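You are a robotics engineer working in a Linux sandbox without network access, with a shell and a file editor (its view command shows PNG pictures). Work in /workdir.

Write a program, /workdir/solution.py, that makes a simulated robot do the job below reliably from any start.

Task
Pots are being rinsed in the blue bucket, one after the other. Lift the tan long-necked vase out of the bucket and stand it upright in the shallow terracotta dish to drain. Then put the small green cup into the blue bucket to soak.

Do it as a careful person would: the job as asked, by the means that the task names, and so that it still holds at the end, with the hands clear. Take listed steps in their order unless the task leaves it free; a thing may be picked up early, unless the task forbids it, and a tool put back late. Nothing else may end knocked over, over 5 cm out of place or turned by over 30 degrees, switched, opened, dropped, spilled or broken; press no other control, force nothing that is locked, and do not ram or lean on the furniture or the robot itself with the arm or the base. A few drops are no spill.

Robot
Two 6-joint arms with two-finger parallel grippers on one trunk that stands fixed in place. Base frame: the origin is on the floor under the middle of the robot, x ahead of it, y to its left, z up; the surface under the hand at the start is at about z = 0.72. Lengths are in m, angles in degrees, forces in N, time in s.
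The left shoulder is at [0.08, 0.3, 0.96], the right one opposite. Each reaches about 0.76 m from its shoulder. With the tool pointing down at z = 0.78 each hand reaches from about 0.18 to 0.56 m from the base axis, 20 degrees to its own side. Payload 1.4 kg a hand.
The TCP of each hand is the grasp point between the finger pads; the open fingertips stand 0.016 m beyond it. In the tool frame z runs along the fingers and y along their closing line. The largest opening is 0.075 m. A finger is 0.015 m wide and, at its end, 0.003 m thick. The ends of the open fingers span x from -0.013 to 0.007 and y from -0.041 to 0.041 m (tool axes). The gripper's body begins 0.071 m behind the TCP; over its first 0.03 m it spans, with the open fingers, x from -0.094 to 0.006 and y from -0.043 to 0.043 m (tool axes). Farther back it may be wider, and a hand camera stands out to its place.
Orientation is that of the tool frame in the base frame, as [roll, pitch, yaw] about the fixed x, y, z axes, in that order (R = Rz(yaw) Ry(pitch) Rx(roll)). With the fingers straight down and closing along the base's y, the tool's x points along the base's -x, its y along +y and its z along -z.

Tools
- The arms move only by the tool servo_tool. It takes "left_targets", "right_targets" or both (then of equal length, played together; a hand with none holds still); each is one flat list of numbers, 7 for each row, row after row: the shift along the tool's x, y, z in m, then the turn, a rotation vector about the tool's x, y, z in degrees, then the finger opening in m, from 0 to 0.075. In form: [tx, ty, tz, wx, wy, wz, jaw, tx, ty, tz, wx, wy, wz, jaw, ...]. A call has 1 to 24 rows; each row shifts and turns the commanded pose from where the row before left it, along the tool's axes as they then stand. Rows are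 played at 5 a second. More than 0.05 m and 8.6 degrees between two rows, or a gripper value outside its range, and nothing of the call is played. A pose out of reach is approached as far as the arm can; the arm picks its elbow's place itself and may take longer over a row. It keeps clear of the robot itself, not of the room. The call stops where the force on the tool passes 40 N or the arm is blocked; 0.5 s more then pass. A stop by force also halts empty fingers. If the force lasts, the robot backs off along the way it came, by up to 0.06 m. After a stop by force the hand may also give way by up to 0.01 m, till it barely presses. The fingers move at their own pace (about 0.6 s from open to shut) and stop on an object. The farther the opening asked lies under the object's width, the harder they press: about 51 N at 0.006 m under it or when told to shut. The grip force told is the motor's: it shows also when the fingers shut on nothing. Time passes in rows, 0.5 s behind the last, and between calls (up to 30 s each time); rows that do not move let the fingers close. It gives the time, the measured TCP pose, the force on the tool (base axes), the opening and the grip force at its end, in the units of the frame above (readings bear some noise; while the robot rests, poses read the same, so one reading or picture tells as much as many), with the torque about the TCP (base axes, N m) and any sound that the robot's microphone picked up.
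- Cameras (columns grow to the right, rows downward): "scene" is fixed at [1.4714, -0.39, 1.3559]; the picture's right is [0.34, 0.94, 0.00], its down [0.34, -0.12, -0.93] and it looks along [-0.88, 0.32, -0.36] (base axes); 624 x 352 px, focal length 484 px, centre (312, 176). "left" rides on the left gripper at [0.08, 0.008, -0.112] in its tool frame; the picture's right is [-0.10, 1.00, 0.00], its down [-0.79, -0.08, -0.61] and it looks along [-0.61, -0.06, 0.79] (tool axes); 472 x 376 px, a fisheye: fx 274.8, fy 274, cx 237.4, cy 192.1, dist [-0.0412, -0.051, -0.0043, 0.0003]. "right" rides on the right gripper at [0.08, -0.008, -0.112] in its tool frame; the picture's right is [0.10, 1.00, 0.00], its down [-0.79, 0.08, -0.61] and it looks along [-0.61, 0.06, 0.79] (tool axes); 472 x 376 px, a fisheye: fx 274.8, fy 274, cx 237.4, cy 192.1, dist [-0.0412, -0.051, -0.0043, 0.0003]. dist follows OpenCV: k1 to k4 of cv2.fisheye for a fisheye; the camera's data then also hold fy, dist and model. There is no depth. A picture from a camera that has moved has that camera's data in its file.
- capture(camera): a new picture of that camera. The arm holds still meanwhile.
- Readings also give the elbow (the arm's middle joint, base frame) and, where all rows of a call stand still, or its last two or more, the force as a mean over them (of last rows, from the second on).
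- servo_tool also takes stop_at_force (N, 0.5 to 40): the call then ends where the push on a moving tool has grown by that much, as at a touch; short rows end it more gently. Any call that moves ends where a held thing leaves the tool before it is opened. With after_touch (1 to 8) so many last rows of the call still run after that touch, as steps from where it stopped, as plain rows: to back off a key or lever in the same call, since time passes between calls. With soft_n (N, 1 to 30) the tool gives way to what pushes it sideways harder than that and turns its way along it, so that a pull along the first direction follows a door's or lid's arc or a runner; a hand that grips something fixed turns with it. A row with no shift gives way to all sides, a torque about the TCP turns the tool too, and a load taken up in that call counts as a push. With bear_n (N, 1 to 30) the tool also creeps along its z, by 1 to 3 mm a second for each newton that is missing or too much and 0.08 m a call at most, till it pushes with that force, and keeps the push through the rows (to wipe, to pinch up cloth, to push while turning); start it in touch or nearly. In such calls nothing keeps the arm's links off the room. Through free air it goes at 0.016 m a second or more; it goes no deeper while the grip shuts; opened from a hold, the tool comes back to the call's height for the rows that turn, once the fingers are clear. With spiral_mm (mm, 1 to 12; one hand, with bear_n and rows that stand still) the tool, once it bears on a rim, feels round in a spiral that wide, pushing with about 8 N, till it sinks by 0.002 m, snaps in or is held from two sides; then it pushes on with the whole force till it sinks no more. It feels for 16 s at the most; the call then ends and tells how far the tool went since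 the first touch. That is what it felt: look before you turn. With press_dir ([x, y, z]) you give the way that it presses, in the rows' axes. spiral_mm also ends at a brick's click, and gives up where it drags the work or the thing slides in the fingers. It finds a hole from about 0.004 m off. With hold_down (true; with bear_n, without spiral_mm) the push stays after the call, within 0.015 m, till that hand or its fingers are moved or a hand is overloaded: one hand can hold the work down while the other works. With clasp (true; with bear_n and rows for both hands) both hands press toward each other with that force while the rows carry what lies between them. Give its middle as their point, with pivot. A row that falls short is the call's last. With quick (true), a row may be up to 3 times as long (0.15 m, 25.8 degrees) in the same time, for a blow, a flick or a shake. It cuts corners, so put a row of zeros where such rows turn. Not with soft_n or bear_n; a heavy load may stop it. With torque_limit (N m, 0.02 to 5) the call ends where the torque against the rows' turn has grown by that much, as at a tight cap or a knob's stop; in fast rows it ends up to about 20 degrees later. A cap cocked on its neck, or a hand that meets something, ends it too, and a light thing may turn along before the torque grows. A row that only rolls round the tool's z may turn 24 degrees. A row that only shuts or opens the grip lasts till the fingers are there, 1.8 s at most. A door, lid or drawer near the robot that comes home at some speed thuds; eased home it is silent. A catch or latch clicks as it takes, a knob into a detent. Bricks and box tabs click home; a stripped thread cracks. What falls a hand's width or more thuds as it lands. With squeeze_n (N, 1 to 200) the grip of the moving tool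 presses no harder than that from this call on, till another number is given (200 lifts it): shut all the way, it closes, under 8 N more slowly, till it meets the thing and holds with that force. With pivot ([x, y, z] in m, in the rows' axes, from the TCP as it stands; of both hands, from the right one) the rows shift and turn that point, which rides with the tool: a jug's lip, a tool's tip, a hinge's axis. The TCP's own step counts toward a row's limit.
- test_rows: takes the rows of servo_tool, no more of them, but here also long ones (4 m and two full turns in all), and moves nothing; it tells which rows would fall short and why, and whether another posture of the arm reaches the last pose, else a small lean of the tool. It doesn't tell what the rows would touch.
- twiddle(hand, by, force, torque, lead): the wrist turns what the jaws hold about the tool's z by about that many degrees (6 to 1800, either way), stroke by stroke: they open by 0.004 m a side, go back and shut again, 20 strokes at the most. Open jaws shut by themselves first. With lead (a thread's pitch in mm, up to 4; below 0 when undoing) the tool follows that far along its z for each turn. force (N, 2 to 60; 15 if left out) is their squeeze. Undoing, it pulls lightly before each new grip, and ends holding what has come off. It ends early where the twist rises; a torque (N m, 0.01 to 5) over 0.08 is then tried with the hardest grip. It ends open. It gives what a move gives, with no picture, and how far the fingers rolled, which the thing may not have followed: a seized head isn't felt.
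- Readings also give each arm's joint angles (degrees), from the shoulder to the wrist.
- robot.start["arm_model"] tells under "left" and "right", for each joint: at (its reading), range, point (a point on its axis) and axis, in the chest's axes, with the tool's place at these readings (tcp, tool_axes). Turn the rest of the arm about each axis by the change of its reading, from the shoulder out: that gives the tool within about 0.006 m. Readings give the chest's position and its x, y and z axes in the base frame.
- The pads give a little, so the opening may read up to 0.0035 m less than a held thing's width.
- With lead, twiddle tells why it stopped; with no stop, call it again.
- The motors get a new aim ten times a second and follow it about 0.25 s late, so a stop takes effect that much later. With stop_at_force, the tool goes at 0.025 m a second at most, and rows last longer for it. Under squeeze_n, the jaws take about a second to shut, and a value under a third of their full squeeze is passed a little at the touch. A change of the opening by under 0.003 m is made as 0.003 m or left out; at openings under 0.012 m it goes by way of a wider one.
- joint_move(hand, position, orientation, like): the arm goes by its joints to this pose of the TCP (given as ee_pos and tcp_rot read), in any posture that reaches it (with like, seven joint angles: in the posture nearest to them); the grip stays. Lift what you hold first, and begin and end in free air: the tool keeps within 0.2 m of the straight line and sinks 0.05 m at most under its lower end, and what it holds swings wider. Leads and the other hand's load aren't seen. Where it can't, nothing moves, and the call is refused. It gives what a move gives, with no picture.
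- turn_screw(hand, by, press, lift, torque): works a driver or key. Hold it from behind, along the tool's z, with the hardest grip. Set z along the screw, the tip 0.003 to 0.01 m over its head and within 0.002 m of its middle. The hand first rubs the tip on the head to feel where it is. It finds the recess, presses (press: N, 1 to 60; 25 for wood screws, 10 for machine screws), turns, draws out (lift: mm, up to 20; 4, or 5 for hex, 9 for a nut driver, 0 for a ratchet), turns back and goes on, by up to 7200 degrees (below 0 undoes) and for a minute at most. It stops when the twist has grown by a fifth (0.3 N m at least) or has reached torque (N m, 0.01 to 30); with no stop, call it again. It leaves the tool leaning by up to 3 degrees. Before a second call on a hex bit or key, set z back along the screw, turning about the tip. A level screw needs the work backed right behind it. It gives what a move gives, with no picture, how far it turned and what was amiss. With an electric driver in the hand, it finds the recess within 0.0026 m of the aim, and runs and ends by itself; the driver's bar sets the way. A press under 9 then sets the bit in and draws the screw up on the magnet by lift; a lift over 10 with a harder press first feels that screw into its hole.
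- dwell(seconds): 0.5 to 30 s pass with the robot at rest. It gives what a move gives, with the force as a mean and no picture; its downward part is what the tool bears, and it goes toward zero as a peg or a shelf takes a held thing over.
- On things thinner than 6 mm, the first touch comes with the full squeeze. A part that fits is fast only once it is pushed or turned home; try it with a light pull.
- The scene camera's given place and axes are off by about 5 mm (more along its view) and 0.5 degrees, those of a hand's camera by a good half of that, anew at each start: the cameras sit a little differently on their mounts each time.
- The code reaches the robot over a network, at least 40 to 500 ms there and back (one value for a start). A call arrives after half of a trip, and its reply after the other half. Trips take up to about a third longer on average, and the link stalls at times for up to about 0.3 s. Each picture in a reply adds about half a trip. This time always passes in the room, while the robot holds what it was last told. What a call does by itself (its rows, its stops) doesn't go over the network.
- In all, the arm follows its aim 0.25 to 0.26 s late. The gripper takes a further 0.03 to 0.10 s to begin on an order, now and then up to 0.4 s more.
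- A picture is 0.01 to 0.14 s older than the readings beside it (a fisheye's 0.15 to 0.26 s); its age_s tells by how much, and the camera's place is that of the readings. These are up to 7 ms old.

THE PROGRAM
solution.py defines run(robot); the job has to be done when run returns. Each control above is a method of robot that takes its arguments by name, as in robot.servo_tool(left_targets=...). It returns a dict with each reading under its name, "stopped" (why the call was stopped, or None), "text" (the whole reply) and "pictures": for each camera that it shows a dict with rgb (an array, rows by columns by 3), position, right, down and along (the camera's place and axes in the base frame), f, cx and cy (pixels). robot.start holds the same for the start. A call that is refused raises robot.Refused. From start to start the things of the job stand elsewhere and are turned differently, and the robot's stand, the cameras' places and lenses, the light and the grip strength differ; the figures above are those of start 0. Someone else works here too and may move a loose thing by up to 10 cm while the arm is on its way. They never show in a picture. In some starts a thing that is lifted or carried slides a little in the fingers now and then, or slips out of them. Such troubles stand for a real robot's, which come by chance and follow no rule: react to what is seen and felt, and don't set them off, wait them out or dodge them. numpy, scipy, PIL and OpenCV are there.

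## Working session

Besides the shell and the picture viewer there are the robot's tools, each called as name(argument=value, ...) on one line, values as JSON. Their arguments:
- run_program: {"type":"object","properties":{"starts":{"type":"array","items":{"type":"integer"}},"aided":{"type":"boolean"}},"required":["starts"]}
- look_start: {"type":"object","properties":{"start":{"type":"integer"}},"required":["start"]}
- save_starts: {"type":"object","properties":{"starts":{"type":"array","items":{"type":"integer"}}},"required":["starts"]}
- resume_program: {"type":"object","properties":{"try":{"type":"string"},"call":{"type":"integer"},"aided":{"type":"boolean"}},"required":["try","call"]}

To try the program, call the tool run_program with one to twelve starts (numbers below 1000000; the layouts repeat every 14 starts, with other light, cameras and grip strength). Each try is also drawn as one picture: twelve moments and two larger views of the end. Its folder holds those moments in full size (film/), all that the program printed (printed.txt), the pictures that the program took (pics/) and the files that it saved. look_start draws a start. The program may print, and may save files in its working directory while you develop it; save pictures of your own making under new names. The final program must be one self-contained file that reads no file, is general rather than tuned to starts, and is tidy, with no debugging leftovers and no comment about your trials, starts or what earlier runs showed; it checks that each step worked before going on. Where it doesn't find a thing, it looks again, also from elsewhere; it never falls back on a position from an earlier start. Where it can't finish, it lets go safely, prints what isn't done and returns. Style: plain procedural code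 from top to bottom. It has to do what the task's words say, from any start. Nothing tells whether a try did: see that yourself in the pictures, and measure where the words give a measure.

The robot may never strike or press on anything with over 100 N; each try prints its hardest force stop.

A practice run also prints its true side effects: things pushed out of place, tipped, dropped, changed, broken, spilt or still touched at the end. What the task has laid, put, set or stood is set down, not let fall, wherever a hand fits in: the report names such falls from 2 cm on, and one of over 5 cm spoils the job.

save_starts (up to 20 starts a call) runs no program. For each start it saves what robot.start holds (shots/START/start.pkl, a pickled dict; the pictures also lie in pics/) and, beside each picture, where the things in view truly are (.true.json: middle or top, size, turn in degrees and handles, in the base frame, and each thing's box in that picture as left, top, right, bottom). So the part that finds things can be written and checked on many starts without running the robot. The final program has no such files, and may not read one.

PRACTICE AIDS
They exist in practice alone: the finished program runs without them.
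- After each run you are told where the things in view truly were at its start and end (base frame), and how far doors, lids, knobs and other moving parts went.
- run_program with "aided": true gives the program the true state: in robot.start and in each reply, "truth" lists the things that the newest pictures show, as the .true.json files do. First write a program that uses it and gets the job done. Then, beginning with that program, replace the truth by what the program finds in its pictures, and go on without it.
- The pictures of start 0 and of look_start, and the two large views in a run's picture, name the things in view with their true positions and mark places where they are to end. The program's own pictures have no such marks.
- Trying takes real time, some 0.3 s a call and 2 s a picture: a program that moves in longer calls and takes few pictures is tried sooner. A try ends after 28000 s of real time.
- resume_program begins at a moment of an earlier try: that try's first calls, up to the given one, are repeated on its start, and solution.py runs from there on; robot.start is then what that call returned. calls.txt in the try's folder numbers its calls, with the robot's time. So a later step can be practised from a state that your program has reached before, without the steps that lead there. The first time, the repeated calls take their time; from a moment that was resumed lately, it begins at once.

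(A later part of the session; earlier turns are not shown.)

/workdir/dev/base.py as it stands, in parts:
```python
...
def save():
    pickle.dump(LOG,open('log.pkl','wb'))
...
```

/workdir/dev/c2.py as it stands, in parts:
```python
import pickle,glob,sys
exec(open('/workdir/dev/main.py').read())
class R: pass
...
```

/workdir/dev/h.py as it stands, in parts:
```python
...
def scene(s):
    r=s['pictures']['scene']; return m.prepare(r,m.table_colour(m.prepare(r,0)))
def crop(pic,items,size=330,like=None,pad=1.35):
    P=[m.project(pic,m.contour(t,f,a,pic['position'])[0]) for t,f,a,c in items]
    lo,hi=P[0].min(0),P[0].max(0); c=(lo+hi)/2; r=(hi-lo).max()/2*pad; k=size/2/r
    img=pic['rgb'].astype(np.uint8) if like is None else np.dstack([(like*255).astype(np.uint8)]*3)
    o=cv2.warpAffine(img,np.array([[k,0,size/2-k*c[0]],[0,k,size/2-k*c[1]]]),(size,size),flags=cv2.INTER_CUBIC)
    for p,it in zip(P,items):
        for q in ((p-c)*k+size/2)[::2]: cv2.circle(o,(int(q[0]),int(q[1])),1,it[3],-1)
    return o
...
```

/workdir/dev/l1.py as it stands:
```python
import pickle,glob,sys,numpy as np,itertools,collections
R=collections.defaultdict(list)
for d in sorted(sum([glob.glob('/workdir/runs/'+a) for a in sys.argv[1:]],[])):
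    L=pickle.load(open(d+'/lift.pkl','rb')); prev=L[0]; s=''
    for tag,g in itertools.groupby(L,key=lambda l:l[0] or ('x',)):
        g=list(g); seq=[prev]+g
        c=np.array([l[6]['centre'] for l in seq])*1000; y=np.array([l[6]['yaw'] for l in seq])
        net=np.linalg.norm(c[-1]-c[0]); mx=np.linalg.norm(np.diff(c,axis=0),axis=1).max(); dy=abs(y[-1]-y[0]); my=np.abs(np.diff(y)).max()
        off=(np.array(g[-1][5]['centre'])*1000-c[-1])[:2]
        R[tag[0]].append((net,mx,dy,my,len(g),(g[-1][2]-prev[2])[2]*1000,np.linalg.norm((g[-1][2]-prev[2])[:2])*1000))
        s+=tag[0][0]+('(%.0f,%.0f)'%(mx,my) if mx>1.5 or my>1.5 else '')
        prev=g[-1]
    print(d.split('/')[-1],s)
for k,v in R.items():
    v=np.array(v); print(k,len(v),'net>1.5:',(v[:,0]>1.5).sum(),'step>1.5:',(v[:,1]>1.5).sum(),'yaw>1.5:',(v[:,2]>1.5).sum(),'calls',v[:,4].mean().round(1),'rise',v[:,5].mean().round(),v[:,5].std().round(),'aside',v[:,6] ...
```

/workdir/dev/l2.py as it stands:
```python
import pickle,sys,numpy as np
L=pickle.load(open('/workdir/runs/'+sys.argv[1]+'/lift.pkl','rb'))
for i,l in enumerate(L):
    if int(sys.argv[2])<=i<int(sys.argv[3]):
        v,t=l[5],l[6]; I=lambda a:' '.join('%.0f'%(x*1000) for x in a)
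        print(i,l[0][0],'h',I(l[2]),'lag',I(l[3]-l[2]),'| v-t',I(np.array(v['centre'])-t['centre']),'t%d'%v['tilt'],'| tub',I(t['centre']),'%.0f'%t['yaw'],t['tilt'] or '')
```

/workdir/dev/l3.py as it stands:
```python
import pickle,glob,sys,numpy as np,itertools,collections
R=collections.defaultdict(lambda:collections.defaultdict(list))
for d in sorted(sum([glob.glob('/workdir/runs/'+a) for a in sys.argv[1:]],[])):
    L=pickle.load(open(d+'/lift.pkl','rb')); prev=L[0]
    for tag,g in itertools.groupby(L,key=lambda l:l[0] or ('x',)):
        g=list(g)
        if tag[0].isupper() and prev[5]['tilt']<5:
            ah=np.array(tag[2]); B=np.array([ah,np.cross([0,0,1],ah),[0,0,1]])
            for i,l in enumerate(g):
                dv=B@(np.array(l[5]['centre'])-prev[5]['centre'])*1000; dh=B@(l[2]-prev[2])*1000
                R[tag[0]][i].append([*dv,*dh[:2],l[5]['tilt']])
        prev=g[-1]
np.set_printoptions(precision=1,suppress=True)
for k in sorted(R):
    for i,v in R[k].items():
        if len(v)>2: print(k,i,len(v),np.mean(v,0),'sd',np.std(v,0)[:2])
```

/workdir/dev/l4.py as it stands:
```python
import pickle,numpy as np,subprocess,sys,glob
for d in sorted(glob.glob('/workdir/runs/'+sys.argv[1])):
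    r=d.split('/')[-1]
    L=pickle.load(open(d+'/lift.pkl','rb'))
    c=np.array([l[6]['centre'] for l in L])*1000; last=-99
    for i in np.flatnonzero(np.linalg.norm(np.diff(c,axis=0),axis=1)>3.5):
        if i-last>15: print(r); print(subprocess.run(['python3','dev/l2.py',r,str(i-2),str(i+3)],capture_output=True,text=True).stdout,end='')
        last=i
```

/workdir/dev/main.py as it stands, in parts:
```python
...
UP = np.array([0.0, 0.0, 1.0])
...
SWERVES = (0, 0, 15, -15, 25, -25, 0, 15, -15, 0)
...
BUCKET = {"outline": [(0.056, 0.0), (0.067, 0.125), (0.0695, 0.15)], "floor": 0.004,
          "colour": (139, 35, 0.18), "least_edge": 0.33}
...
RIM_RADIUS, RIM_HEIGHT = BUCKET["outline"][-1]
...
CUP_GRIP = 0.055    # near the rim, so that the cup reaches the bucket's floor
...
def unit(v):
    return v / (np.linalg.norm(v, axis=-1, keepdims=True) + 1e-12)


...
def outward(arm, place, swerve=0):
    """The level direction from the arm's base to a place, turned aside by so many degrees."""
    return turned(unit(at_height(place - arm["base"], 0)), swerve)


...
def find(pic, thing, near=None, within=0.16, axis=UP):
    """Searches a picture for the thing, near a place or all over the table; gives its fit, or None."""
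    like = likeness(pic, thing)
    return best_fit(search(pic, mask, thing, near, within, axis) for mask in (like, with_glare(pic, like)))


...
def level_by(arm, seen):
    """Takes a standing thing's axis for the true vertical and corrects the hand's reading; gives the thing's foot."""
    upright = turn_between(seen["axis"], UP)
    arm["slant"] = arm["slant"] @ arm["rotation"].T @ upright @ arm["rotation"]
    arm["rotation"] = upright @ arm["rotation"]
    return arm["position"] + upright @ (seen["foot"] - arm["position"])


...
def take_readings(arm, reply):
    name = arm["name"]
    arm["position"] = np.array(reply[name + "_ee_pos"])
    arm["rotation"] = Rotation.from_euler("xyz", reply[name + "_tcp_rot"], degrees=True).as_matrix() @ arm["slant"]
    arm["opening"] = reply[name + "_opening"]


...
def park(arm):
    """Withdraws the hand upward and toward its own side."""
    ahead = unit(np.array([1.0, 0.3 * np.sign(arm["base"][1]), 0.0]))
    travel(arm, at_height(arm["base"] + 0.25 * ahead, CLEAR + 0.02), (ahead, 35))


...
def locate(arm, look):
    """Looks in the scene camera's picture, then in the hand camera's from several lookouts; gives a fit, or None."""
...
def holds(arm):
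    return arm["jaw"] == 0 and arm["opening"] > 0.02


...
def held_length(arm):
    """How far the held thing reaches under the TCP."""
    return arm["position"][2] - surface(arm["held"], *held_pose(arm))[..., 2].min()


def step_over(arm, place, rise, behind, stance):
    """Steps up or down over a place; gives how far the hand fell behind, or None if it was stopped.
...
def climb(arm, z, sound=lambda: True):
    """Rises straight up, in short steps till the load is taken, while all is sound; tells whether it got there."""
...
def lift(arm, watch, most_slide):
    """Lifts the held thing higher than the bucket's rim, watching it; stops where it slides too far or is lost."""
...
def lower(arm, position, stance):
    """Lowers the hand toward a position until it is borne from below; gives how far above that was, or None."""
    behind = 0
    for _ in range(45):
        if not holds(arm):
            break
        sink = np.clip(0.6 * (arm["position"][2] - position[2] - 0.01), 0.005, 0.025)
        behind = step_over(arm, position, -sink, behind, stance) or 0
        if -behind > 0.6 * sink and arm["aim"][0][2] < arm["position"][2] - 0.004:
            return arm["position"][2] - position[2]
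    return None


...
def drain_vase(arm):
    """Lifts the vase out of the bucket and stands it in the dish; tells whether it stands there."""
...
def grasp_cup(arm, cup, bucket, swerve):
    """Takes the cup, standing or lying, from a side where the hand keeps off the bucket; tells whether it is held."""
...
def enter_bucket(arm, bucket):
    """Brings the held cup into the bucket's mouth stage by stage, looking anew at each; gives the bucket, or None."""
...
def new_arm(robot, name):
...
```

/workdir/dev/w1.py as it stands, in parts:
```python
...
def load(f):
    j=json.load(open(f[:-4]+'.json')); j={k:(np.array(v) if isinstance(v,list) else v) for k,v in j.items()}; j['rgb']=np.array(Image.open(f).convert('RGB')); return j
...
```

run_program(starts=[67,46,63], aided=true)

```text
start 67: the program ran to its end; ended at 404 s after 313 calls; force stops 0; side effects: none; picture: runs/052_start67/film.png
truly, at the start (base frame, m): long-necked vase middle [0.45, -0.035, 0.829], turned -90.0 degrees; terracotta dish middle [0.489, 0.305, 0.74], turned 57.0 degrees; green cup middle [0.568, -0.155, 0.751], turned -172.0 degrees; small slop tub middle [0.45, -0.033, 0.795], turned -90.0 degrees; wooden rib middle [0.433, -0.452, 0.723], turned -90.0 degrees; rubber kidney rib middle [0.629, -0.285, 0.723], turned -110.0 degrees; water pail middle [0.678, 0.308, 0.907], turned -90.0 degrees; wooden modeling stick middle [0.595, -0.443, 0.724], turned -85.0 degrees; throwing sponge middle [0.63, -0.09, 0.732]; wheel speed knob middle [0.672, 0.515, 0.836], turned to 0.0 degrees (shut 0.0, open 200.0); banding wheel head middle [0.73, -0.473, 0.796], turned to -0.0 degrees (shut 0.0, open 360.0); wheel direction switch middle [0.653, 0.597, 0.828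], turned to 14.0 degrees (shut 14.0, open -14.0); banding wheel middle [0.73, -0.473, 0.749], turned -90.0 degrees; wheel power switch middle [0.638, 0.656, 0.828], turned to 14.0 degrees (shut 14.0, open -14.0)
truly, at the end (base frame, m): long-necked vase middle [0.449, -0.04, 0.829], turned -88.0 degrees; terracotta dish middle [0.489, 0.305, 0.74], turned 57.0 degrees; green cup middle [0.568, -0.155, 0.751], turned -172.0 degrees; small slop tub middle [0.453, -0.036, 0.795], turned -89.0 degrees; wooden rib middle [0.433, -0.452, 0.723], turned -90.0 degrees; throwing sponge middle [0.63, -0.09, 0.732]; rubber kidney rib middle [0.629, -0.285, 0.723], turned -110.0 degrees; wooden modeling stick middle [0.595, -0.443, 0.724], turned -85.0 degrees; small porcelain lump middle [0.75, 0.051, 0.75]; banding wheel head middle [0.73, -0.473, 0.796], turned to -0.0 degrees (shut 0.0, open 360.0); water pail middle [0.678, 0.308, 0.907], turned -90.0 degrees
truly, parts that move: wheel speed knob turns from 0 (shut) to 200 (open) degrees: 0 at the start, 0 to 0 on the way, 0 at the end; banding wheel head turns from 0 (shut) to 360 (open) degrees: -0 at the start, -0 to -0 on the way, -0 at the end; wheel direction switch turns from 14 (shut) to -14 (open) degrees: 14 at the start, 14 to 14 on the way, 14 at the end; wheel power switch turns from 14 (shut) to -14 (open) degrees: 14 at the start, 14 to 14 on the way, 14 at the end
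9 grips

start 46: the program ran to its end; ended at 405 s after 336 calls; force stops 0; side effects: none; picture: runs/052_start46/film.png
truly, at the start (base frame, m): long-necked vase middle [0.55, 0.01, 0.829], turned -90.0 degrees; terracotta dish middle [0.491, 0.226, 0.74], turned -75.0 degrees; green cup middle [0.689, -0.122, 0.751], turned 138.0 degrees; small slop tub middle [0.55, 0.012, 0.795], turned -90.0 degrees; wooden rib middle [0.533, -0.407, 0.723], turned -90.0 degrees; wooden modeling stick middle [0.695, -0.398, 0.724], turned -85.0 degrees; rubber kidney rib middle [0.729, -0.24, 0.723], turned -110.0 degrees; water pail middle [0.778, 0.358, 0.907], turned -90.0 degrees; throwing sponge middle [0.73, -0.04, 0.732]
truly, at the end (base frame, m): long-necked vase middle [0.551, 0.006, 0.829], turned -87.0 degrees; terracotta dish middle [0.491, 0.226, 0.74], turned -75.0 degrees; green cup middle [0.689, -0.122, 0.751], turned 138.0 degrees; small slop tub middle [0.55, 0.01, 0.795], turned -90.0 degrees; wooden rib middle [0.533, -0.407, 0.723], turned -90.0 degrees; throwing sponge middle [0.73, -0.04, 0.732]; rubber kidney rib middle [0.729, -0.24, 0.723], turned -110.0 degrees; small porcelain lump middle [0.85, 0.101, 0.75]; wooden modeling stick middle [0.695, -0.398, 0.724], turned -85.0 degrees; water pail middle [0.778, 0.358, 0.907], turned -90.0 degrees
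9 grips

start 63: the program ran to its end; ended at 73 s after 59 calls; force stops 0; side effects: none; picture: runs/052_start63/film.png
truly, at the start (base frame, m): long-necked vase middle [0.384, 0.018, 0.829], turned -90.0 degrees; terracotta dish middle [0.414, 0.227, 0.74], turned -80.0 degrees; green cup middle [0.563, -0.106, 0.751], turned 11.0 degrees; small slop tub middle [0.384, 0.02, 0.795], turned -90.0 degrees; wooden rib middle [0.367, -0.399, 0.723], turned -90.0 degrees; wooden modeling stick middle [0.529, -0.39, 0.724], turned -85.0 degrees; rubber kidney rib middle [0.563, -0.232, 0.723], turned -110.0 degrees; water pail middle [0.678, 0.408, 0.907], turned -90.0 degrees; banding wheel head middle [0.664, -0.42, 0.796], turned to -0.0 degrees (shut 0.0, open 360.0); banding wheel middle [0.664, -0.42, 0.749], turned -90.0 degrees; throwing sponge middle [0.63, 0.01, 0.732]; small porcelain lump middle [0.75, 0.151, 0.75]; wheel speed knob middle [0.672, 0.615, 0.836], turned to 0.0 degrees (shut 0.0, open 200.0); mister trigger middle [0.765, -0.517, 0.865], turned to -0.0 degrees (shut 0.0, open 20.0)
truly, at the end (base frame, m): long-necked vase middle [0.388, 0.024, 0.83], turned -92.0 degrees; terracotta dish middle [0.414, 0.227, 0.74], turned -80.0 degrees; green cup middle [0.563, -0.106, 0.751], turned 11.0 degrees; small slop tub middle [0.384, 0.02, 0.795], turned -90.0 degrees; wooden rib middle [0.367, -0.399, 0.723], turned -90.0 degrees; wooden modeling stick middle [0.529, -0.39, 0.724], turned -85.0 degrees; rubber kidney rib middle [0.563, -0.232, 0.723], turned -110.0 degrees; banding wheel head middle [0.664, -0.42, 0.796], turned to -0.0 degrees (shut 0.0, open 360.0); throwing sponge middle [0.63, 0.01, 0.732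]; banding wheel middle [0.664, -0.42, 0.749], turned -90.0 degrees; mister trigger middle [0.765, -0.517, 0.865], turned to -0.0 degrees (shut 0.0, open 20.0); small porcelain lump middle [0.75, 0.151, 0.75]
truly, parts that move: banding wheel head turns from 0 (shut) to 360 (open) degrees: -0 at the start, -0 to -0 on the way, -0 at the end; wheel speed knob turns from 0 (shut) to 200 (open) degrees: 0 at the start, 0 to 0 on the way, 0 at the end; mister trigger turns from 0 (shut) to 20 (open) degrees: -0 at the start, -0 to -0 on the way, -0 at the end
slip-out at ('Down', 1, (np.float64(0.7495672899563625), np.float64(-0.6619281515563147), np.float64(0.0)))
1 grips
```

```bash
cd /workdir; cp dev/main.py solution.py; python3 dev/l1.py '052*'; python3 dev/l3.py '052*'; python3 dev/l4.py '052*'
```

```text
052_start46 xagEDoagEDoagEDoagEDoagEDoagEDoagEDoagEDoagEDo
052_start63 xagEDoagE
052_start67 xagEDoagEDoagEDoagEDoagEDoagEDoagEDoagEDoag(3,0)EDo
x 3 net>1.5: 0 step>1.5: 0 yaw>1.5: 0 calls 2.0 rise 2.0 3.0 aside 74.9
approach 20 net>1.5: 0 step>1.5: 0 yaw>1.5: 0 calls 6.4 rise -17.0 42.0 aside 46.8
grip 20 net>1.5: 1 step>1.5: 1 yaw>1.5: 0 calls 2.0 rise -1.0 1.0 aside 0.6
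E 20 net>1.5: 0 step>1.5: 0 yaw>1.5: 0 calls 11.4 rise 51.0 5.0 aside 4.0
Down 19 net>1.5: 0 step>1.5: 0 yaw>1.5: 0 calls 13.3 rise -50.0 3.0 aside 3.4
open 19 net>1.5: 0 step>1.5: 0 yaw>1.5: 0 calls 1.0 rise 0.0 0.0 aside 0.4
E 0 20 [ 0.1  0.1  1.2  1.  -0.1  3.1] sd [0.8 0.5]
E 1 20 [ 1.  -0.   2.6  2.2  0.   3.4] sd [0.7 0.7]
E 2 20 [1.3 0.  3.2 2.7 0.2 3.4] sd [0.6 0.7]
E 3 20 [ 1.2 -0.1  3.9  2.7  0.1  3.3] sd [1.5 0.7]
E 4 20 [ 1.  -0.1  5.5  2.6 -0.1  3.4] sd [1.3 0.6]
E 5 20 [ 0.7 -0.2  8.2  2.3  0.1  3.2] sd [1.5 0.7]
E 6 20 [-0.2 -0.3 12.2  1.3 -0.   3.3] sd [1.8 0.7]
E 7 20 [-2.6 -0.4 15.8 -0.5  0.1  3.5] sd [2.2 0.7]
E 8 20 [-1.3 -0.1 19.9  1.9 -0.2  3.1] sd [2.2 2.2]
E 9 18 [ 0.  -0.8 27.7  2.1 -0.3  3.2] sd [1.7 0.8]
E 10 17 [ 1.9 -0.9 38.   3.2 -0.2  3. ] sd [1.3 0.8]
E 11 8 [ 1.4 -0.7 41.5  2.6  0.1  2.8] sd [1.7 1. ]
E 12 3 [ 0.3 -0.6 44.7  1.6 -0.1  2.7] sd [1.9 1.1]
```

```bash
cd /workdir && python3 - <<'E'
s=open('dev/main.py').read()
old='''        behind = step_over(arm, position, -sink, behind, stance) or 0
        if -behind > 0.6 * sink and arm["aim"][0][2] < arm["position"][2] - 0.004:
            return arm["position"][2] - position[2]
    return None
'''
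new='''        behind = step_over(arm, position, -sink, behind, stance)
        if behind is None or (-behind > 0.6 * sink and arm["aim"][0][2] < arm["position"][2] - 0.004):
            return arm["position"][2] - position[2] if holds(arm) else None
    return None
'''
assert old in s
open('dev/main.py','w').write(s.replace(old,new))
E
cat > dev/t_deep.py <<'E'

def run(robot):
    global CUP_TILT, IN_BUCKET
    T={}
    class P:
        start=robot.start
        def servo_tool(s,**k): return s.note(robot.servo_tool(**k))
        def capture(s,**k): return s.note(robot.capture(**k))
        def note(s,r):
            for t in r.get('truth') or []: T[t['name']]=t
            return r
    p=P(); p.note(robot.start); left,arm=new_arm(p,'left'),new_arm(p,'right')
    drain_vase(left); park(left); out=open('res.txt','w')
    tub=lambda:np.array(T['small slop tub']['centre'])
    for tilt,inb in ((38,16),(34,16),(42,16),(38,10),(38,22),(34,10),(42,22),(30,10),(34,22),(38,16)):
        for swerve in SWERVES:
            if holds(arm): break
            CUP_TILT=38; park(arm)
            bucket=locate(arm,lambda pic:find(pic,BUCKET))['foot']; cup=locate(arm,find_cup)
            if cup is None: return
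            if grasp_cup(arm,cup['foot'],bucket,swerve): lift(arm,watch_cup,0.011)
        CUP_TILT,IN_BUCKET=tilt,inb/1000
        bucket=enter_bucket(arm,bucket)
        if bucket is None: return
        ahead=outward(arm,bucket); t0=tub()
        place=bucket+IN_BUCKET*ahead+(BUCKET['floor']+max(held_length(arm),CUP_GRIP))*UP
        short=lower(arm,place,(ahead,CUP_TILT)); p.capture(camera='right'); c=T['green cup']; d=(np.array(c['centre'])-tub())*1000
        print(tilt,inb,'short %.0f'%(1000*(short or 0)),'len %.0f'%(1000*held_length(arm)),'cup z',c['foot_top_z'][0],'t',c['tilt'],'off %.0f %.0f'%(d@ahead,d@np.cross(UP,ahead)),'tub moved %.0f'%((tub()-t0)@ahead*1000),file=out,flush=True)
        climb(arm,bucket[2]+RIM_HEIGHT+0.04)
E
cat dev/main.py dev/t_deep.py > solution.py
```

```text
(no output)
```

run_program(starts=[65,70,55], aided=true)

```text
start 65: the program ran to its end; ended at 428 s after 326 calls; force stops 0; side effects: slop tub was pushed out of place; green cup is still touched; picture: runs/053_start65/film.png
truly, at the start (base frame, m): long-necked vase middle [0.442, -0.032, 0.829], turned -90.0 degrees; terracotta dish middle [0.571, 0.198, 0.74], turned -57.0 degrees; green cup middle [0.612, -0.182, 0.751], turned 45.0 degrees; small slop tub middle [0.442, -0.03, 0.795], turned -90.0 degrees; wooden rib middle [0.425, -0.449, 0.723], turned -90.0 degrees; rubber kidney rib middle [0.621, -0.282, 0.723], turned -110.0 degrees; wooden modeling stick middle [0.587, -0.44, 0.724], turned -85.0 degrees; water pail middle [0.728, 0.358, 0.907], turned -90.0 degrees; banding wheel head middle [0.722, -0.47, 0.796], turned to -0.0 degrees (shut 0.0, open 360.0); banding wheel middle [0.722, -0.47, 0.749], turned -90.0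 degrees; throwing sponge middle [0.68, -0.04, 0.732]; wheel speed knob middle [0.722, 0.565, 0.836], turned to 0.0 degrees (shut 0.0, open 200.0)
truly, at the end (base frame, m): long-necked vase middle [0.561, 0.197, 0.831], turned -61.0 degrees; terracotta dish middle [0.571, 0.198, 0.74], turned -57.0 degrees; green cup middle [0.338, -0.115, 0.889], turned 74.0 degrees; small slop tub middle [0.494, -0.011, 0.795], turned -80.0 degrees; rubber kidney rib middle [0.621, -0.282, 0.723], turned -110.0 degrees; throwing sponge middle [0.68, -0.04, 0.732]; wooden rib middle [0.425, -0.449, 0.723], turned -90.0 degrees; wooden modeling stick middle [0.587, -0.44, 0.724], turned -85.0 degrees
truly, parts that move: banding wheel head turns from 0 (shut) to 360 (open) degrees: -0 at the start, -0 to -0 on the way, -0 at the end; wheel speed knob turns from 0 (shut) to 200 (open) degrees: 0 at the start, 0 to 0 on the way, 0 at the end; mister trigger turns from 0 (shut) to 20 (open) degrees: -0 at the start, -0 to -0 on the way, -0 at the end

start 70: the program ran to its end; ended at 436 s after 343 calls; force stops 0; side effects: spilled 237 ml or g; slop tub was pushed out of place; green cup is still touched; something was spilt; picture: runs/053_start70/film.png
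truly, at the start (base frame, m): long-necked vase middle [0.439, -0.032, 0.829], turned -90.0 degrees; terracotta dish middle [0.471, 0.285, 0.74], turned -75.0 degrees; green cup middle [0.608, -0.14, 0.751], turned -13.0 degrees; small slop tub middle [0.439, -0.03, 0.795], turned -90.0 degrees; wooden rib middle [0.422, -0.449, 0.723], turned -90.0 degrees; rubber kidney rib middle [0.618, -0.282, 0.723], turned -110.0 degrees; wooden modeling stick middle [0.584, -0.44, 0.724], turned -85.0 degrees; water pail middle [0.728, 0.358, 0.907], turned -90.0 degrees; banding wheel head middle [0.719, -0.47, 0.796], turned to -0.0 degrees (shut 0.0, open 360.0); banding wheel middle [0.719, -0.47, 0.749], turned -90.0 degrees; throwing sponge middle [0.68, -0.04, 0.732]; wheel speed knob middle [0.722, 0.565, 0.836], turned to 0.0 degrees (shut 0.0, open 200.0)
truly, at the end (base frame, m): long-necked vase middle [0.473, 0.289, 0.831], turned -49.0 degrees; terracotta dish middle [0.471, 0.285, 0.74], turned -75.0 degrees; green cup middle [0.454, -0.005, 1.006], turned -5.0 degrees; small slop tub middle [0.203, -0.23, 0.075], turned -5.0 degrees; throwing sponge middle [0.714, -0.051, 0.732]; small porcelain lump middle [0.8, 0.101, 0.75]; rubber kidney rib middle [0.618, -0.282, 0.723], turned -110.0 degrees; water pail middle [0.728, 0.358, 0.907], turned -90.0 degrees
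truly, parts that move: banding wheel head turns from 0 (shut) to 360 (open) degrees: -0 at the start, -0 to -0 on the way, -0 at the end; wheel speed knob turns from 0 (shut) to 200 (open) degrees: 0 at the start, 0 to 0 on the way, 0 at the end; wheel direction switch turns from 14 (shut) to -14 (open) degrees: 14 at the start, 14 to 14 on the way, 14 at the end

start 55: the program ran to its end; ended at 556 s after 456 calls; force stops 0; side effects: green cup is still touched; picture: runs/053_start55/film.png
truly, at the start (base frame, m): long-necked vase middle [0.5, -0.01, 0.829], turned -90.0 degrees; terracotta dish middle [0.595, 0.199, 0.74], turned -97.0 degrees; green cup middle [0.618, -0.117, 0.751], turned -3.0 degrees; small slop tub middle [0.5, -0.008, 0.795], turned -90.0 degrees; wooden rib middle [0.483, -0.427, 0.723], turned -90.0 degrees; wooden modeling stick middle [0.645, -0.418, 0.724], turned -85.0 degrees; rubber kidney rib middle [0.679, -0.26, 0.723], turned -110.0 degrees; water pail middle [0.728, 0.358, 0.907], turned -90.0 degrees; throwing sponge middle [0.68, -0.04, 0.732]; banding wheel head middle [0.78, -0.448, 0.796], turned to -0.0 degrees (shut 0.0, open 360.0); wheel speed knob middle [0.722, 0.565, 0.836], turned to 0.0 degrees (shut 0.0, open 200.0); banding wheel middle [0.78, -0.448, 0.749], turned -90.0 degrees
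truly, at the end (base frame, m): long-necked vase middle [0.592, 0.196, 0.831], turned -66.0 degrees; terracotta dish middle [0.595, 0.199, 0.74], turned -97.0 degrees; small slop tub middle [0.522, 0.007, 0.795], turned -96.0 degrees; throwing sponge middle [0.68, -0.04, 0.732]; small porcelain lump middle [0.8, 0.101, 0.75]; rubber kidney rib middle [0.679, -0.26, 0.723], turned -110.0 degrees; water pail middle [0.728, 0.358, 0.907], turned -90.0 degrees; large porcelain lump middle [0.961, 0.079, 0.757]
truly, parts that move: banding wheel head turns from 0 (shut) to 360 (open) degrees: -0 at the start, -0 to -0 on the way, -0 at the end; wheel speed knob turns from 0 (shut) to 200 (open) degrees: 0 at the start, 0 to 0 on the way, 0 at the end
```

```bash
cd /workdir; cp dev/main.py solution.py; tail -n 20 runs/053*/res.txt
```

```text
==> runs/053_start55/res.txt <==
38 16 short 0 len 54 cup z 0.727 t 1 off 17 -2 tub moved 1
34 16 short -0 len 55 cup z 0.725 t 3 off 12 -0 tub moved 8
42 16 short 2 len 54 cup z 0.726 t 6 off 21 1 tub moved -1
38 10 short -2 len 54 cup z 0.726 t 1 off 14 0 tub moved -1
38 22 short 5 len 54 cup z 0.734 t 1 off 24 1 tub moved 1
34 10 short -1 len 54 cup z 0.727 t 3 off 12 0 tub moved 1
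42 22 short 6 len 52 cup z 0.734 t 5 off 26 -2 tub moved 0
30 10 short 7 len 55 cup z 0.732 t 8 off 8 1 tub moved 1
34 22 short 24 len 47 cup z 0.749 t 3 off 28 -1 tub moved 2

==> runs/053_start65/res.txt <==
38 16 short 19 len 56 cup z 0.744 t 2 off 21 -1 tub moved 2
34 16 short 27 len 55 cup z 0.752 t 1 off 19 -0 tub moved 2
42 16 short 18 len 57 cup z 0.74 t 7 off 22 -3 tub moved 1
38 10 short 17 len 53 cup z 0.739 t 5 off 12 -1 tub moved 3
38 22 short 18 len 52 cup z 0.742 t 5 off 15 1 tub moved 7
34 10 short 23 len 52 cup z 0.748 t 2 off 11 1 tub moved 0
42 22 short 25 len 54 cup z 0.747 t 10 off 27 2 tub moved 1
30 10 short 29 len 52 cup z 0.756 t 2 off 11 1 tub moved 1

==> runs/053_start70/res.txt <==
38 16 short 17 len 55 cup z 0.739 t 1 off 18 1 tub moved 5
34 16 short 24 len 55 cup z 0.746 t 3 off 17 -0 tub moved 2
42 16 short 13 len 57 cup z 0.733 t 7 off 22 -1 tub moved 2
38 10 short 15 len 56 cup z 0.736 t 1 off 12 -1 tub moved 0
38 22 short 23 len 56 cup z 0.747 t 1 off 24 -0 tub moved 4
34 10 short 19 len 56 cup z 0.741 t 4 off 10 0 tub moved 1
42 22 short 16 len 57 cup z 0.737 t 5 off 23 -2 tub moved 1
30 10 short 25 len 56 cup z 0.747 t 6 off 13 -1 tub moved 4
34 22 short -1 len 58 cup z 0.725 t 5 off -5 3 tub moved 12
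```

View /workdir/runs/053_start70/film.png

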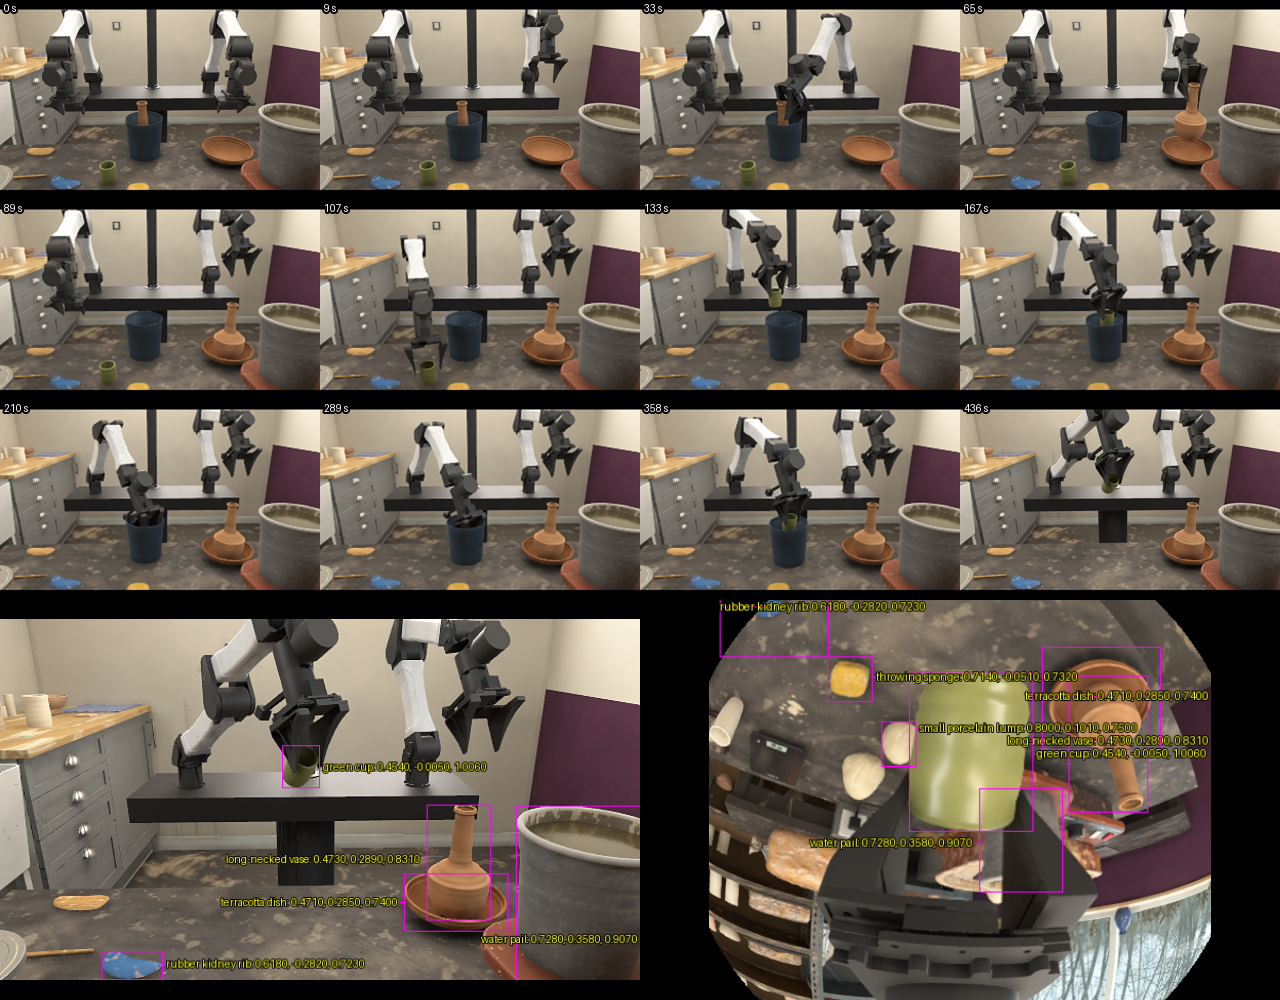

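```bash
cd /workdir; ls runs/053_start70/pics/*.png | tail -12 | xargs -n1 basename | tr '\n' ' '; echo; ls runs/053_start65/pics/*.png | tail -12 | xargs -n1 basename | tr '\n' ' '; tail -3 runs/053_start70/calls.txt; cmp dev/main.py solution.py && echo same
```

```text
297_right.png 299_right.png 306_right.png 320_right.png 322_right.png 325_right.png 331_right.png 347_right.png 350_right.png 352_right.png 365_right.png 383_right.png 
302_right.png 305_right.png 307_right.png 313_right.png 329_right.png 332_right.png 334_right.png 340_right.png 355_right.png 359_right.png 361_right.png 366_right.png 341 430.1 s servo_tool
342 435.6 s servo_tool
343 435.6 s capture
same
```

```bash
cd /workdir && python3 - <<'E'
from PIL import Image
fs=['053_start70/pics/%d_right.png'%k for k in (350,352,365,383)]+['053_start65/pics/%d_right.png'%k for k in (355,359,361,366)]
W=Image.new('RGB',(4*330,2*263))
for i,f in enumerate(fs): W.paste(Image.open('runs/'+f).resize((330,263)),(i%4*330,i//4*263))
W.save('dev/z.png')
E
tail -36 runs/053_start70/calls.txt | tr '\n' ';'; echo; tail -16 runs/053_start65/calls.txt | tr '\n' ';'
```

```text
308 363.0 s servo_tool;309 364.6 s servo_tool;310 364.7 s capture;311 367.2 s servo_tool;312 368.2 s servo_tool;313 368.3 s capture;314 370.6 s servo_tool;315 370.6 s capture;316 373.1 s servo_tool;317 374.5 s servo_tool;318 376.1 s servo_tool;319 377.4 s servo_tool;320 378.4 s servo_tool;321 379.8 s servo_tool;322 381.2 s servo_tool;323 382.5 s servo_tool;324 383.9 s servo_tool;325 385.1 s servo_tool;326 386.2 s servo_tool;327 386.3 s capture;328 387.5 s servo_tool;329 389.1 s servo_tool;330 390.6 s servo_tool;331 393.0 s servo_tool;332 395.8 s servo_tool;333 400.5 s servo_tool;334 405.9 s servo_tool;335 411.3 s servo_tool;336 416.7 s servo_tool;337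 422.2 s servo_tool;338 424.3 s servo_tool;339 425.1 s servo_tool;340 428.6 s servo_tool;341 430.1 s servo_tool;342 435.6 s servo_tool;343 435.6 s capture;
311 404.9 s servo_tool;312 406.7 s servo_tool;313 408.2 s servo_tool;314 409.9 s servo_tool;315 410.0 s capture;316 412.7 s servo_tool;317 414.0 s servo_tool;318 415.3 s servo_tool;319 415.5 s capture;320 417.9 s servo_tool;321 418.1 s capture;322 420.6 s servo_tool;323 422.6 s servo_tool;324 424.6 s servo_tool;325 427.9 s servo_tool;326 428.1 s capture;
```

View /workdir/dev/z.png

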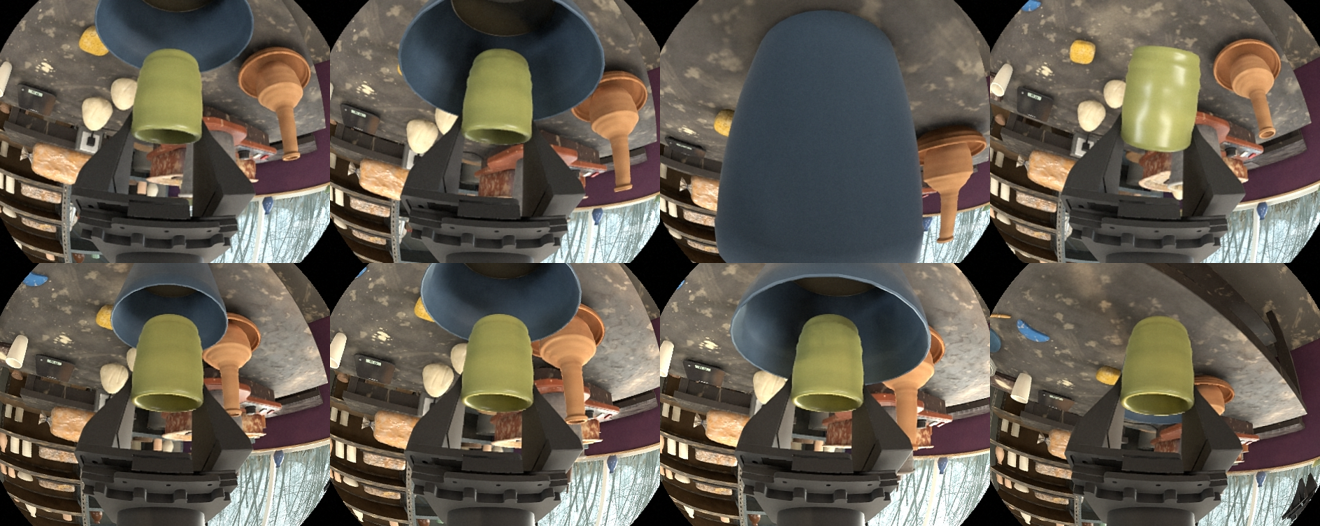

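```bash
cd /workdir && cat > solution.py <<'E'
def run(robot):
    s=robot.start; print(s['right_ee_pos'],s['right_tcp_rot'],s['right_wrist_force'])
    for r in (robot.capture(camera='scene'),robot.capture(camera='left')):
        for t in r.get('truth') or []:
            if t['name'] in ('small slop tub','green cup'): print(t['name'][:6],t['centre'],t['tilt'],t['foot_top_z'])
E
```

```text
(no output)
```

resume_program(try="053_start70", call=330, aided=true)

```text
start 70: the program ran to its end; ended at 391 s after 2 calls; force stops 0; side effects: slop tub was pushed out of place; green cup is still touched; picture: runs/054_start70/film.png
truly, at the start (base frame, m): long-necked vase middle [0.439, -0.032, 0.829], turned -90.0 degrees; terracotta dish middle [0.471, 0.285, 0.74], turned -75.0 degrees; green cup middle [0.608, -0.14, 0.751], turned -13.0 degrees; small slop tub middle [0.439, -0.03, 0.795], turned -90.0 degrees; wooden rib middle [0.422, -0.449, 0.723], turned -90.0 degrees; rubber kidney rib middle [0.618, -0.282, 0.723], turned -110.0 degrees; wooden modeling stick middle [0.584, -0.44, 0.724], turned -85.0 degrees; water pail middle [0.728, 0.358, 0.907], turned -90.0 degrees; banding wheel head middle [0.719, -0.47, 0.796], turned to -0.0 degrees (shut 0.0, open 360.0); banding wheel middle [0.719, -0.47, 0.749], turned -90.0 degrees; throwing sponge middle [0.68, -0.04, 0.732]; wheel speed knob middle [0.722, 0.565, 0.836], turned to 0.0 degrees (shut 0.0, open 200.0)
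truly, at the end (base frame, m): long-necked vase middle [0.473, 0.289, 0.831], turned -49.0 degrees; terracotta dish middle [0.471, 0.285, 0.74], turned -75.0 degrees; small slop tub middle [0.499, -0.003, 0.795], turned -86.0 degrees; throwing sponge middle [0.68, -0.04, 0.732]; rubber kidney rib middle [0.618, -0.282, 0.723], turned -110.0 degrees; small porcelain lump middle [0.8, 0.101, 0.75]; water pail middle [0.728, 0.358, 0.907], turned -90.0 degrees; wooden modeling stick middle [0.584, -0.44, 0.724], turned -85.0 degrees
truly, parts that move: banding wheel head turns from 0 (shut) to 360 (open) degrees: -0 at the start, -0 to -0 on the way, -0 at the end; wheel speed knob turns from 0 (shut) to 200 (open) degrees: 0 at the start, 0 to 0 on the way, 0 at the end; wheel direction switch turns from 14 (shut) to -14 (open) degrees: 14 at the start, 14 to 14 on the way, 14 at the end
[0.4966, -0.0002, 0.8001] [-179.6, 28.8, -145.2] [-8.9, -6.1, 0.1]
green  [0.489, -0.012, 0.772] 12 [0.734, 0.809]
small  [0.499, -0.003, 0.795] 0 [0.72, 0.87]
small  [0.499, -0.003, 0.795] 0 [0.72, 0.87]
```

```bash
cd /workdir && cp dev/main.py solution.py; ls runs/054*/pics runs/054*/film; python3 - <<'E'
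from PIL import Image
import glob
f=sorted(glob.glob('runs/054*/pics/*scene.png'))[-1]
Image.open(f).crop((220,110,400,300)).resize((720,760),Image.LANCZOS).save('dev/z.png')
E
```

```text
runs/054_start70/film:
00_0s.png
01_25s.png
02_49s.png
03_70s.png
04_95s.png
05_119s.png
06_149s.png
07_187s.png
08_233s.png
09_274s.png
10_340s.png
11_391s.png

runs/054_start70/pics:
372_scene.json
372_scene.png
373_left.json
373_left.png
```

View /workdir/dev/z.png

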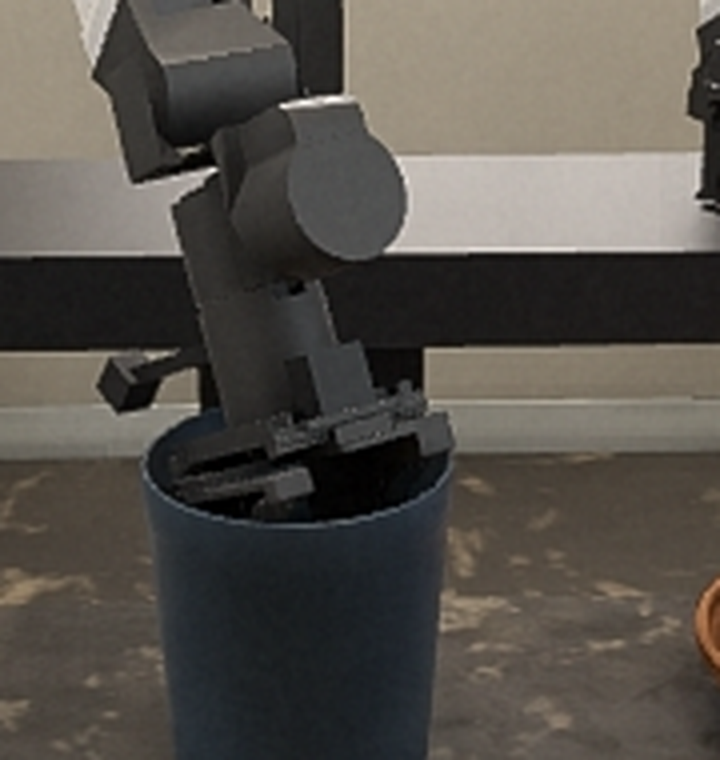

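```bash
cd /workdir && python3 - <<'E'
import json,glob,numpy as np
from scipy.spatial.transform import Rotation
M=np.array([[0.10,1,0],[-0.79,0.08,-0.61],[-0.61,0.06,0.79]]); u,_,v=np.linalg.svd(M); M=u@v
for r,n in (('053_start70',14),('053_start65',10),('053_start55',12)):
    print(r)
    for f in [f for f in sorted(glob.glob('runs/%s/pics/*right.json'%r)) if 'true' not in f][-n:]:
        j=json.load(open(f)); R=np.array([j['right'],j['down'],j['along']]).T@M
        p=np.array(j['position'])-R@[0.08,-0.008,-0.112]
        print(' ',f[-14:-11],p.round(3),Rotation.from_matrix(R).as_euler('xyz',degrees=True).round(1))
E
python3 - <<'E'
import pickle
s=pickle.load(open('/workdir/shots/0/start.pkl','rb')); print(s['arm_model']['right']['range'])
E
```

```text
053_start70
  279 [ 0.48  -0.006  0.804] [ 179.5   36.3 -145.3]
  295 [ 0.439 -0.035  0.972] [ 179.8   43.3 -145.5]
  297 [ 0.489 -0.001  0.967] [ 179.7   44.7 -145.6]
  299 [0.496 0.005 0.903] [ 179.8   42.7 -145.3]
  306 [0.491 0.001 0.802] [ 179.8   44.9 -145.3]
  320 [ 0.434 -0.037  0.967] [ 179.6   32.6 -145.6]
  322 [ 0.481 -0.004  0.966] [ 179.9   30.9 -145.4]
  325 [ 0.487 -0.001  0.9  ] [-179.8   30.9 -145.4]
  331 [0.491 0.002 0.81 ] [-180.    33.9 -145.1]
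  347 [ 0.44  -0.033  0.976] [-179.9   35.3 -145.1]
  350 [0.505 0.011 0.959] [ 180.    35.7 -145.3]
  352 [0.507 0.011 0.9  ] [ 179.4   33.5 -145.6]
  365 [0.493 0.001 0.786] [ 179.1   34.8 -145.8]
  383 [0.475 0.01  1.027] [ 179.2   29.5 -147.9]
053_start65
  307 [ 0.517 -0.003  0.877] [-176.2   38.5 -145.3]
  313 [ 0.521 -0.004  0.787] [-178.1   40.  -146.5]
  329 [ 0.462 -0.043  0.947] [-178.1   27.2 -146.4]
  332 [ 0.506 -0.015  0.927] [-179.9   24.  -147.3]
  334 [ 0.515 -0.012  0.874] [-179.6   24.7 -147.2]
  340 [ 0.517 -0.011  0.794] [-178.7   27.8 -147.1]
  355 [ 0.467 -0.043  0.953] [-179.    30.2 -147. ]
  359 [ 0.525 -0.005  0.932] [-179.1   28.9 -147. ]
  361 [ 0.522 -0.007  0.878] [-177.1   32.1 -146.3]
  366 [ 0.355 -0.117  0.892] [-177.    25.8 -146. ]
053_start55
  341 [0.531 0.006 0.948] [ 179.7   42.5 -146.9]
  343 [0.537 0.009 0.894] [ 179.5   42.3 -147.2]
  353 [0.538 0.007 0.784] [ 178.5   43.2 -148. ]
  370 [ 0.475 -0.033  0.964] [ 178.7   30.5 -147.7]
  373 [0.525 0.005 0.953] [ 179.4   35.2 -147.1]
  375 [0.527 0.007 0.893] [ 179.7   30.6 -147.1]
  385 [0.525 0.003 0.786] [ 178.7   31.  -147.5]
  403 [ 0.484 -0.024  0.964] [ 178.6   34.  -147.4]
  406 [0.537 0.014 0.953] [ 179.4   39.6 -147.1]
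  409 [0.545 0.019 0.894] [-179.2   35.  -146.1]
  416 [0.543 0.018 0.801] [-179.2   36.4 -146.2]
  501 [0.544 0.02  0.818] [-179.5   36.2 -146.5]
[[-148.0, 173.0], [-88.0, 118.0], [0.0, 0.0], [2.0, 175.0], [-88.0, 88.0], [2.0, 178.0], [-118.0, 118.0]]
```

```bash
cd /workdir && python3 - <<'E'
for r,n in (('053_start55',100),('053_start65',30)):
    L=[l.split() for l in open('runs/%s/calls.txt'%r)][-n:]
    print(r,L[0][0],' '.join('C' if b[3]=='capture' else '%.1f'%(float(b[1])-float(a[1])) for a,b in zip(L,L[1:])))
from PIL import Image
import glob
W=Image.new('RGB',(3*420,340))
for i,f in enumerate(['runs/053_start55/pics/416_right.png','runs/053_start55/pics/501_right.png']): W.paste(Image.open(f).resize((420,335)),(i*420,0))
f=sorted(glob.glob('runs/053_start55/film/*'))[-1]; im=Image.open(f); print(f,im.size); w,h=im.size
W.paste(im.crop((int(w*.3),int(h*.25),int(w*.75),int(h*.9))).resize((420,340)),(840,0)); W.save('dev/z.png')
E
```

```text
053_start55 357 1.6 1.3 1.4 1.1 C 2.8 1.0 C 2.3 C 2.4 1.5 1.5 1.3 1.2 1.1 C 1.2 1.1 1.1 1.1 1.0 1.1 1.1 1.0 1.1 1.1 1.0 1.1 1.1 1.0 1.1 1.1 1.1 1.0 1.1 1.1 1.0 1.1 1.0 1.1 1.1 1.0 1.1 1.1 1.0 1.1 1.1 1.1 1.0 1.1 1.1 1.0 1.1 1.1 1.1 1.0 1.1 1.0 1.1 1.1 1.0 1.1 1.1 1.1 1.0 1.1 1.1 1.0 1.1 1.1 1.0 1.1 1.1 1.0 1.1 1.1 1.1 1.0 1.1 1.1 1.3 1.0 1.1 1.1 1.1 1.0 1.1 1.1 1.0 1.1 1.1 1.0 1.1 1.0 1.1 1.2 1.1 C
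053_start65 297 1.4 1.5 1.3 C 1.1 1.1 1.2 1.1 1.1 1.1 1.7 1.4 1.7 1.3 1.8 1.5 1.7 C 2.7 1.3 1.3 C 2.4 C 2.5 2.0 2.0 3.3 C
runs/053_start55/film/11_556s.png (640, 400)
```

View /workdir/dev/z.png

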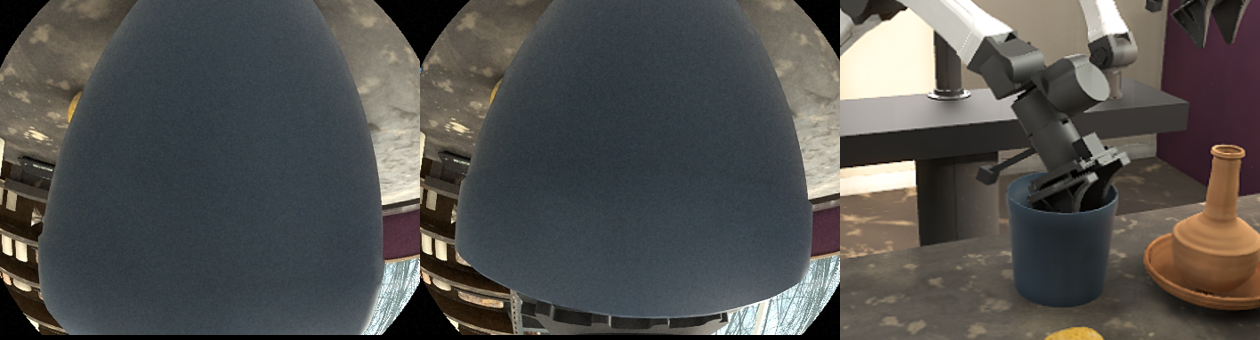

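```bash
cd /workdir && cat > dev/s1.py <<'E'
exec(open('/workdir/dev/main.py').read())
rng=np.random.default_rng(0); arm={'name':'right','slant':np.eye(3)}
for n in range(1,41):
    take_readings(arm,{'right_ee_pos':[.5,0,.9],'right_tcp_rot':[180,38,-145]+rng.normal(0,2,3),'right_opening':0})
    level_by(arm,{'axis':unit(UP+rng.normal(0,.01,3)),'foot':np.zeros(3)})
    if n%4==0 or n>28: print(n,'%.0e'%np.abs(arm['slant']@arm['slant'].T-np.eye(3)).max(),end='; ')
print()
E
python3 dev/s1.py 2>&1 | tail -3
python3 - <<'E'
s=open('/workdir/dev/main.py').read()
old='''    arm["slant"] = arm["slant"] @ arm["rotation"].T @ upright @ arm["rotation"]
'''
new='''    arm["slant"] = Rotation.from_matrix(arm["slant"] @ arm["rotation"].T @ upright @ arm["rotation"]).as_matrix()
'''
assert old in s
open('/workdir/dev/main.py','w').write(s.replace(old,new))
E
python3 dev/s1.py; cp dev/main.py solution.py
```

```text
4 1e-15; 8 1e-13; 12 1e-11; 16 9e-10; 20 8e-08; 24 6e-06; 28 5e-04; 29 1e-03; 30 4e-03; 31 1e-02; 32 4e-02; 33 1e-01; 34 5e-01; 35 3e+00; 36 2e+02; 37 2e+07; 38 2e+22; 39 5e+67; 40 5e+203; 
4 4e-16; 8 2e-16; 12 3e-16; 16 4e-16; 20 2e-16; 24 2e-16; 28 2e-16; 29 4e-16; 30 2e-16; 31 2e-16; 32 2e-16; 33 3e-16; 34 4e-17; 35 2e-16; 36 7e-18; 37 2e-16; 38 2e-16; 39 2e-16; 40 1e-16; 
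```

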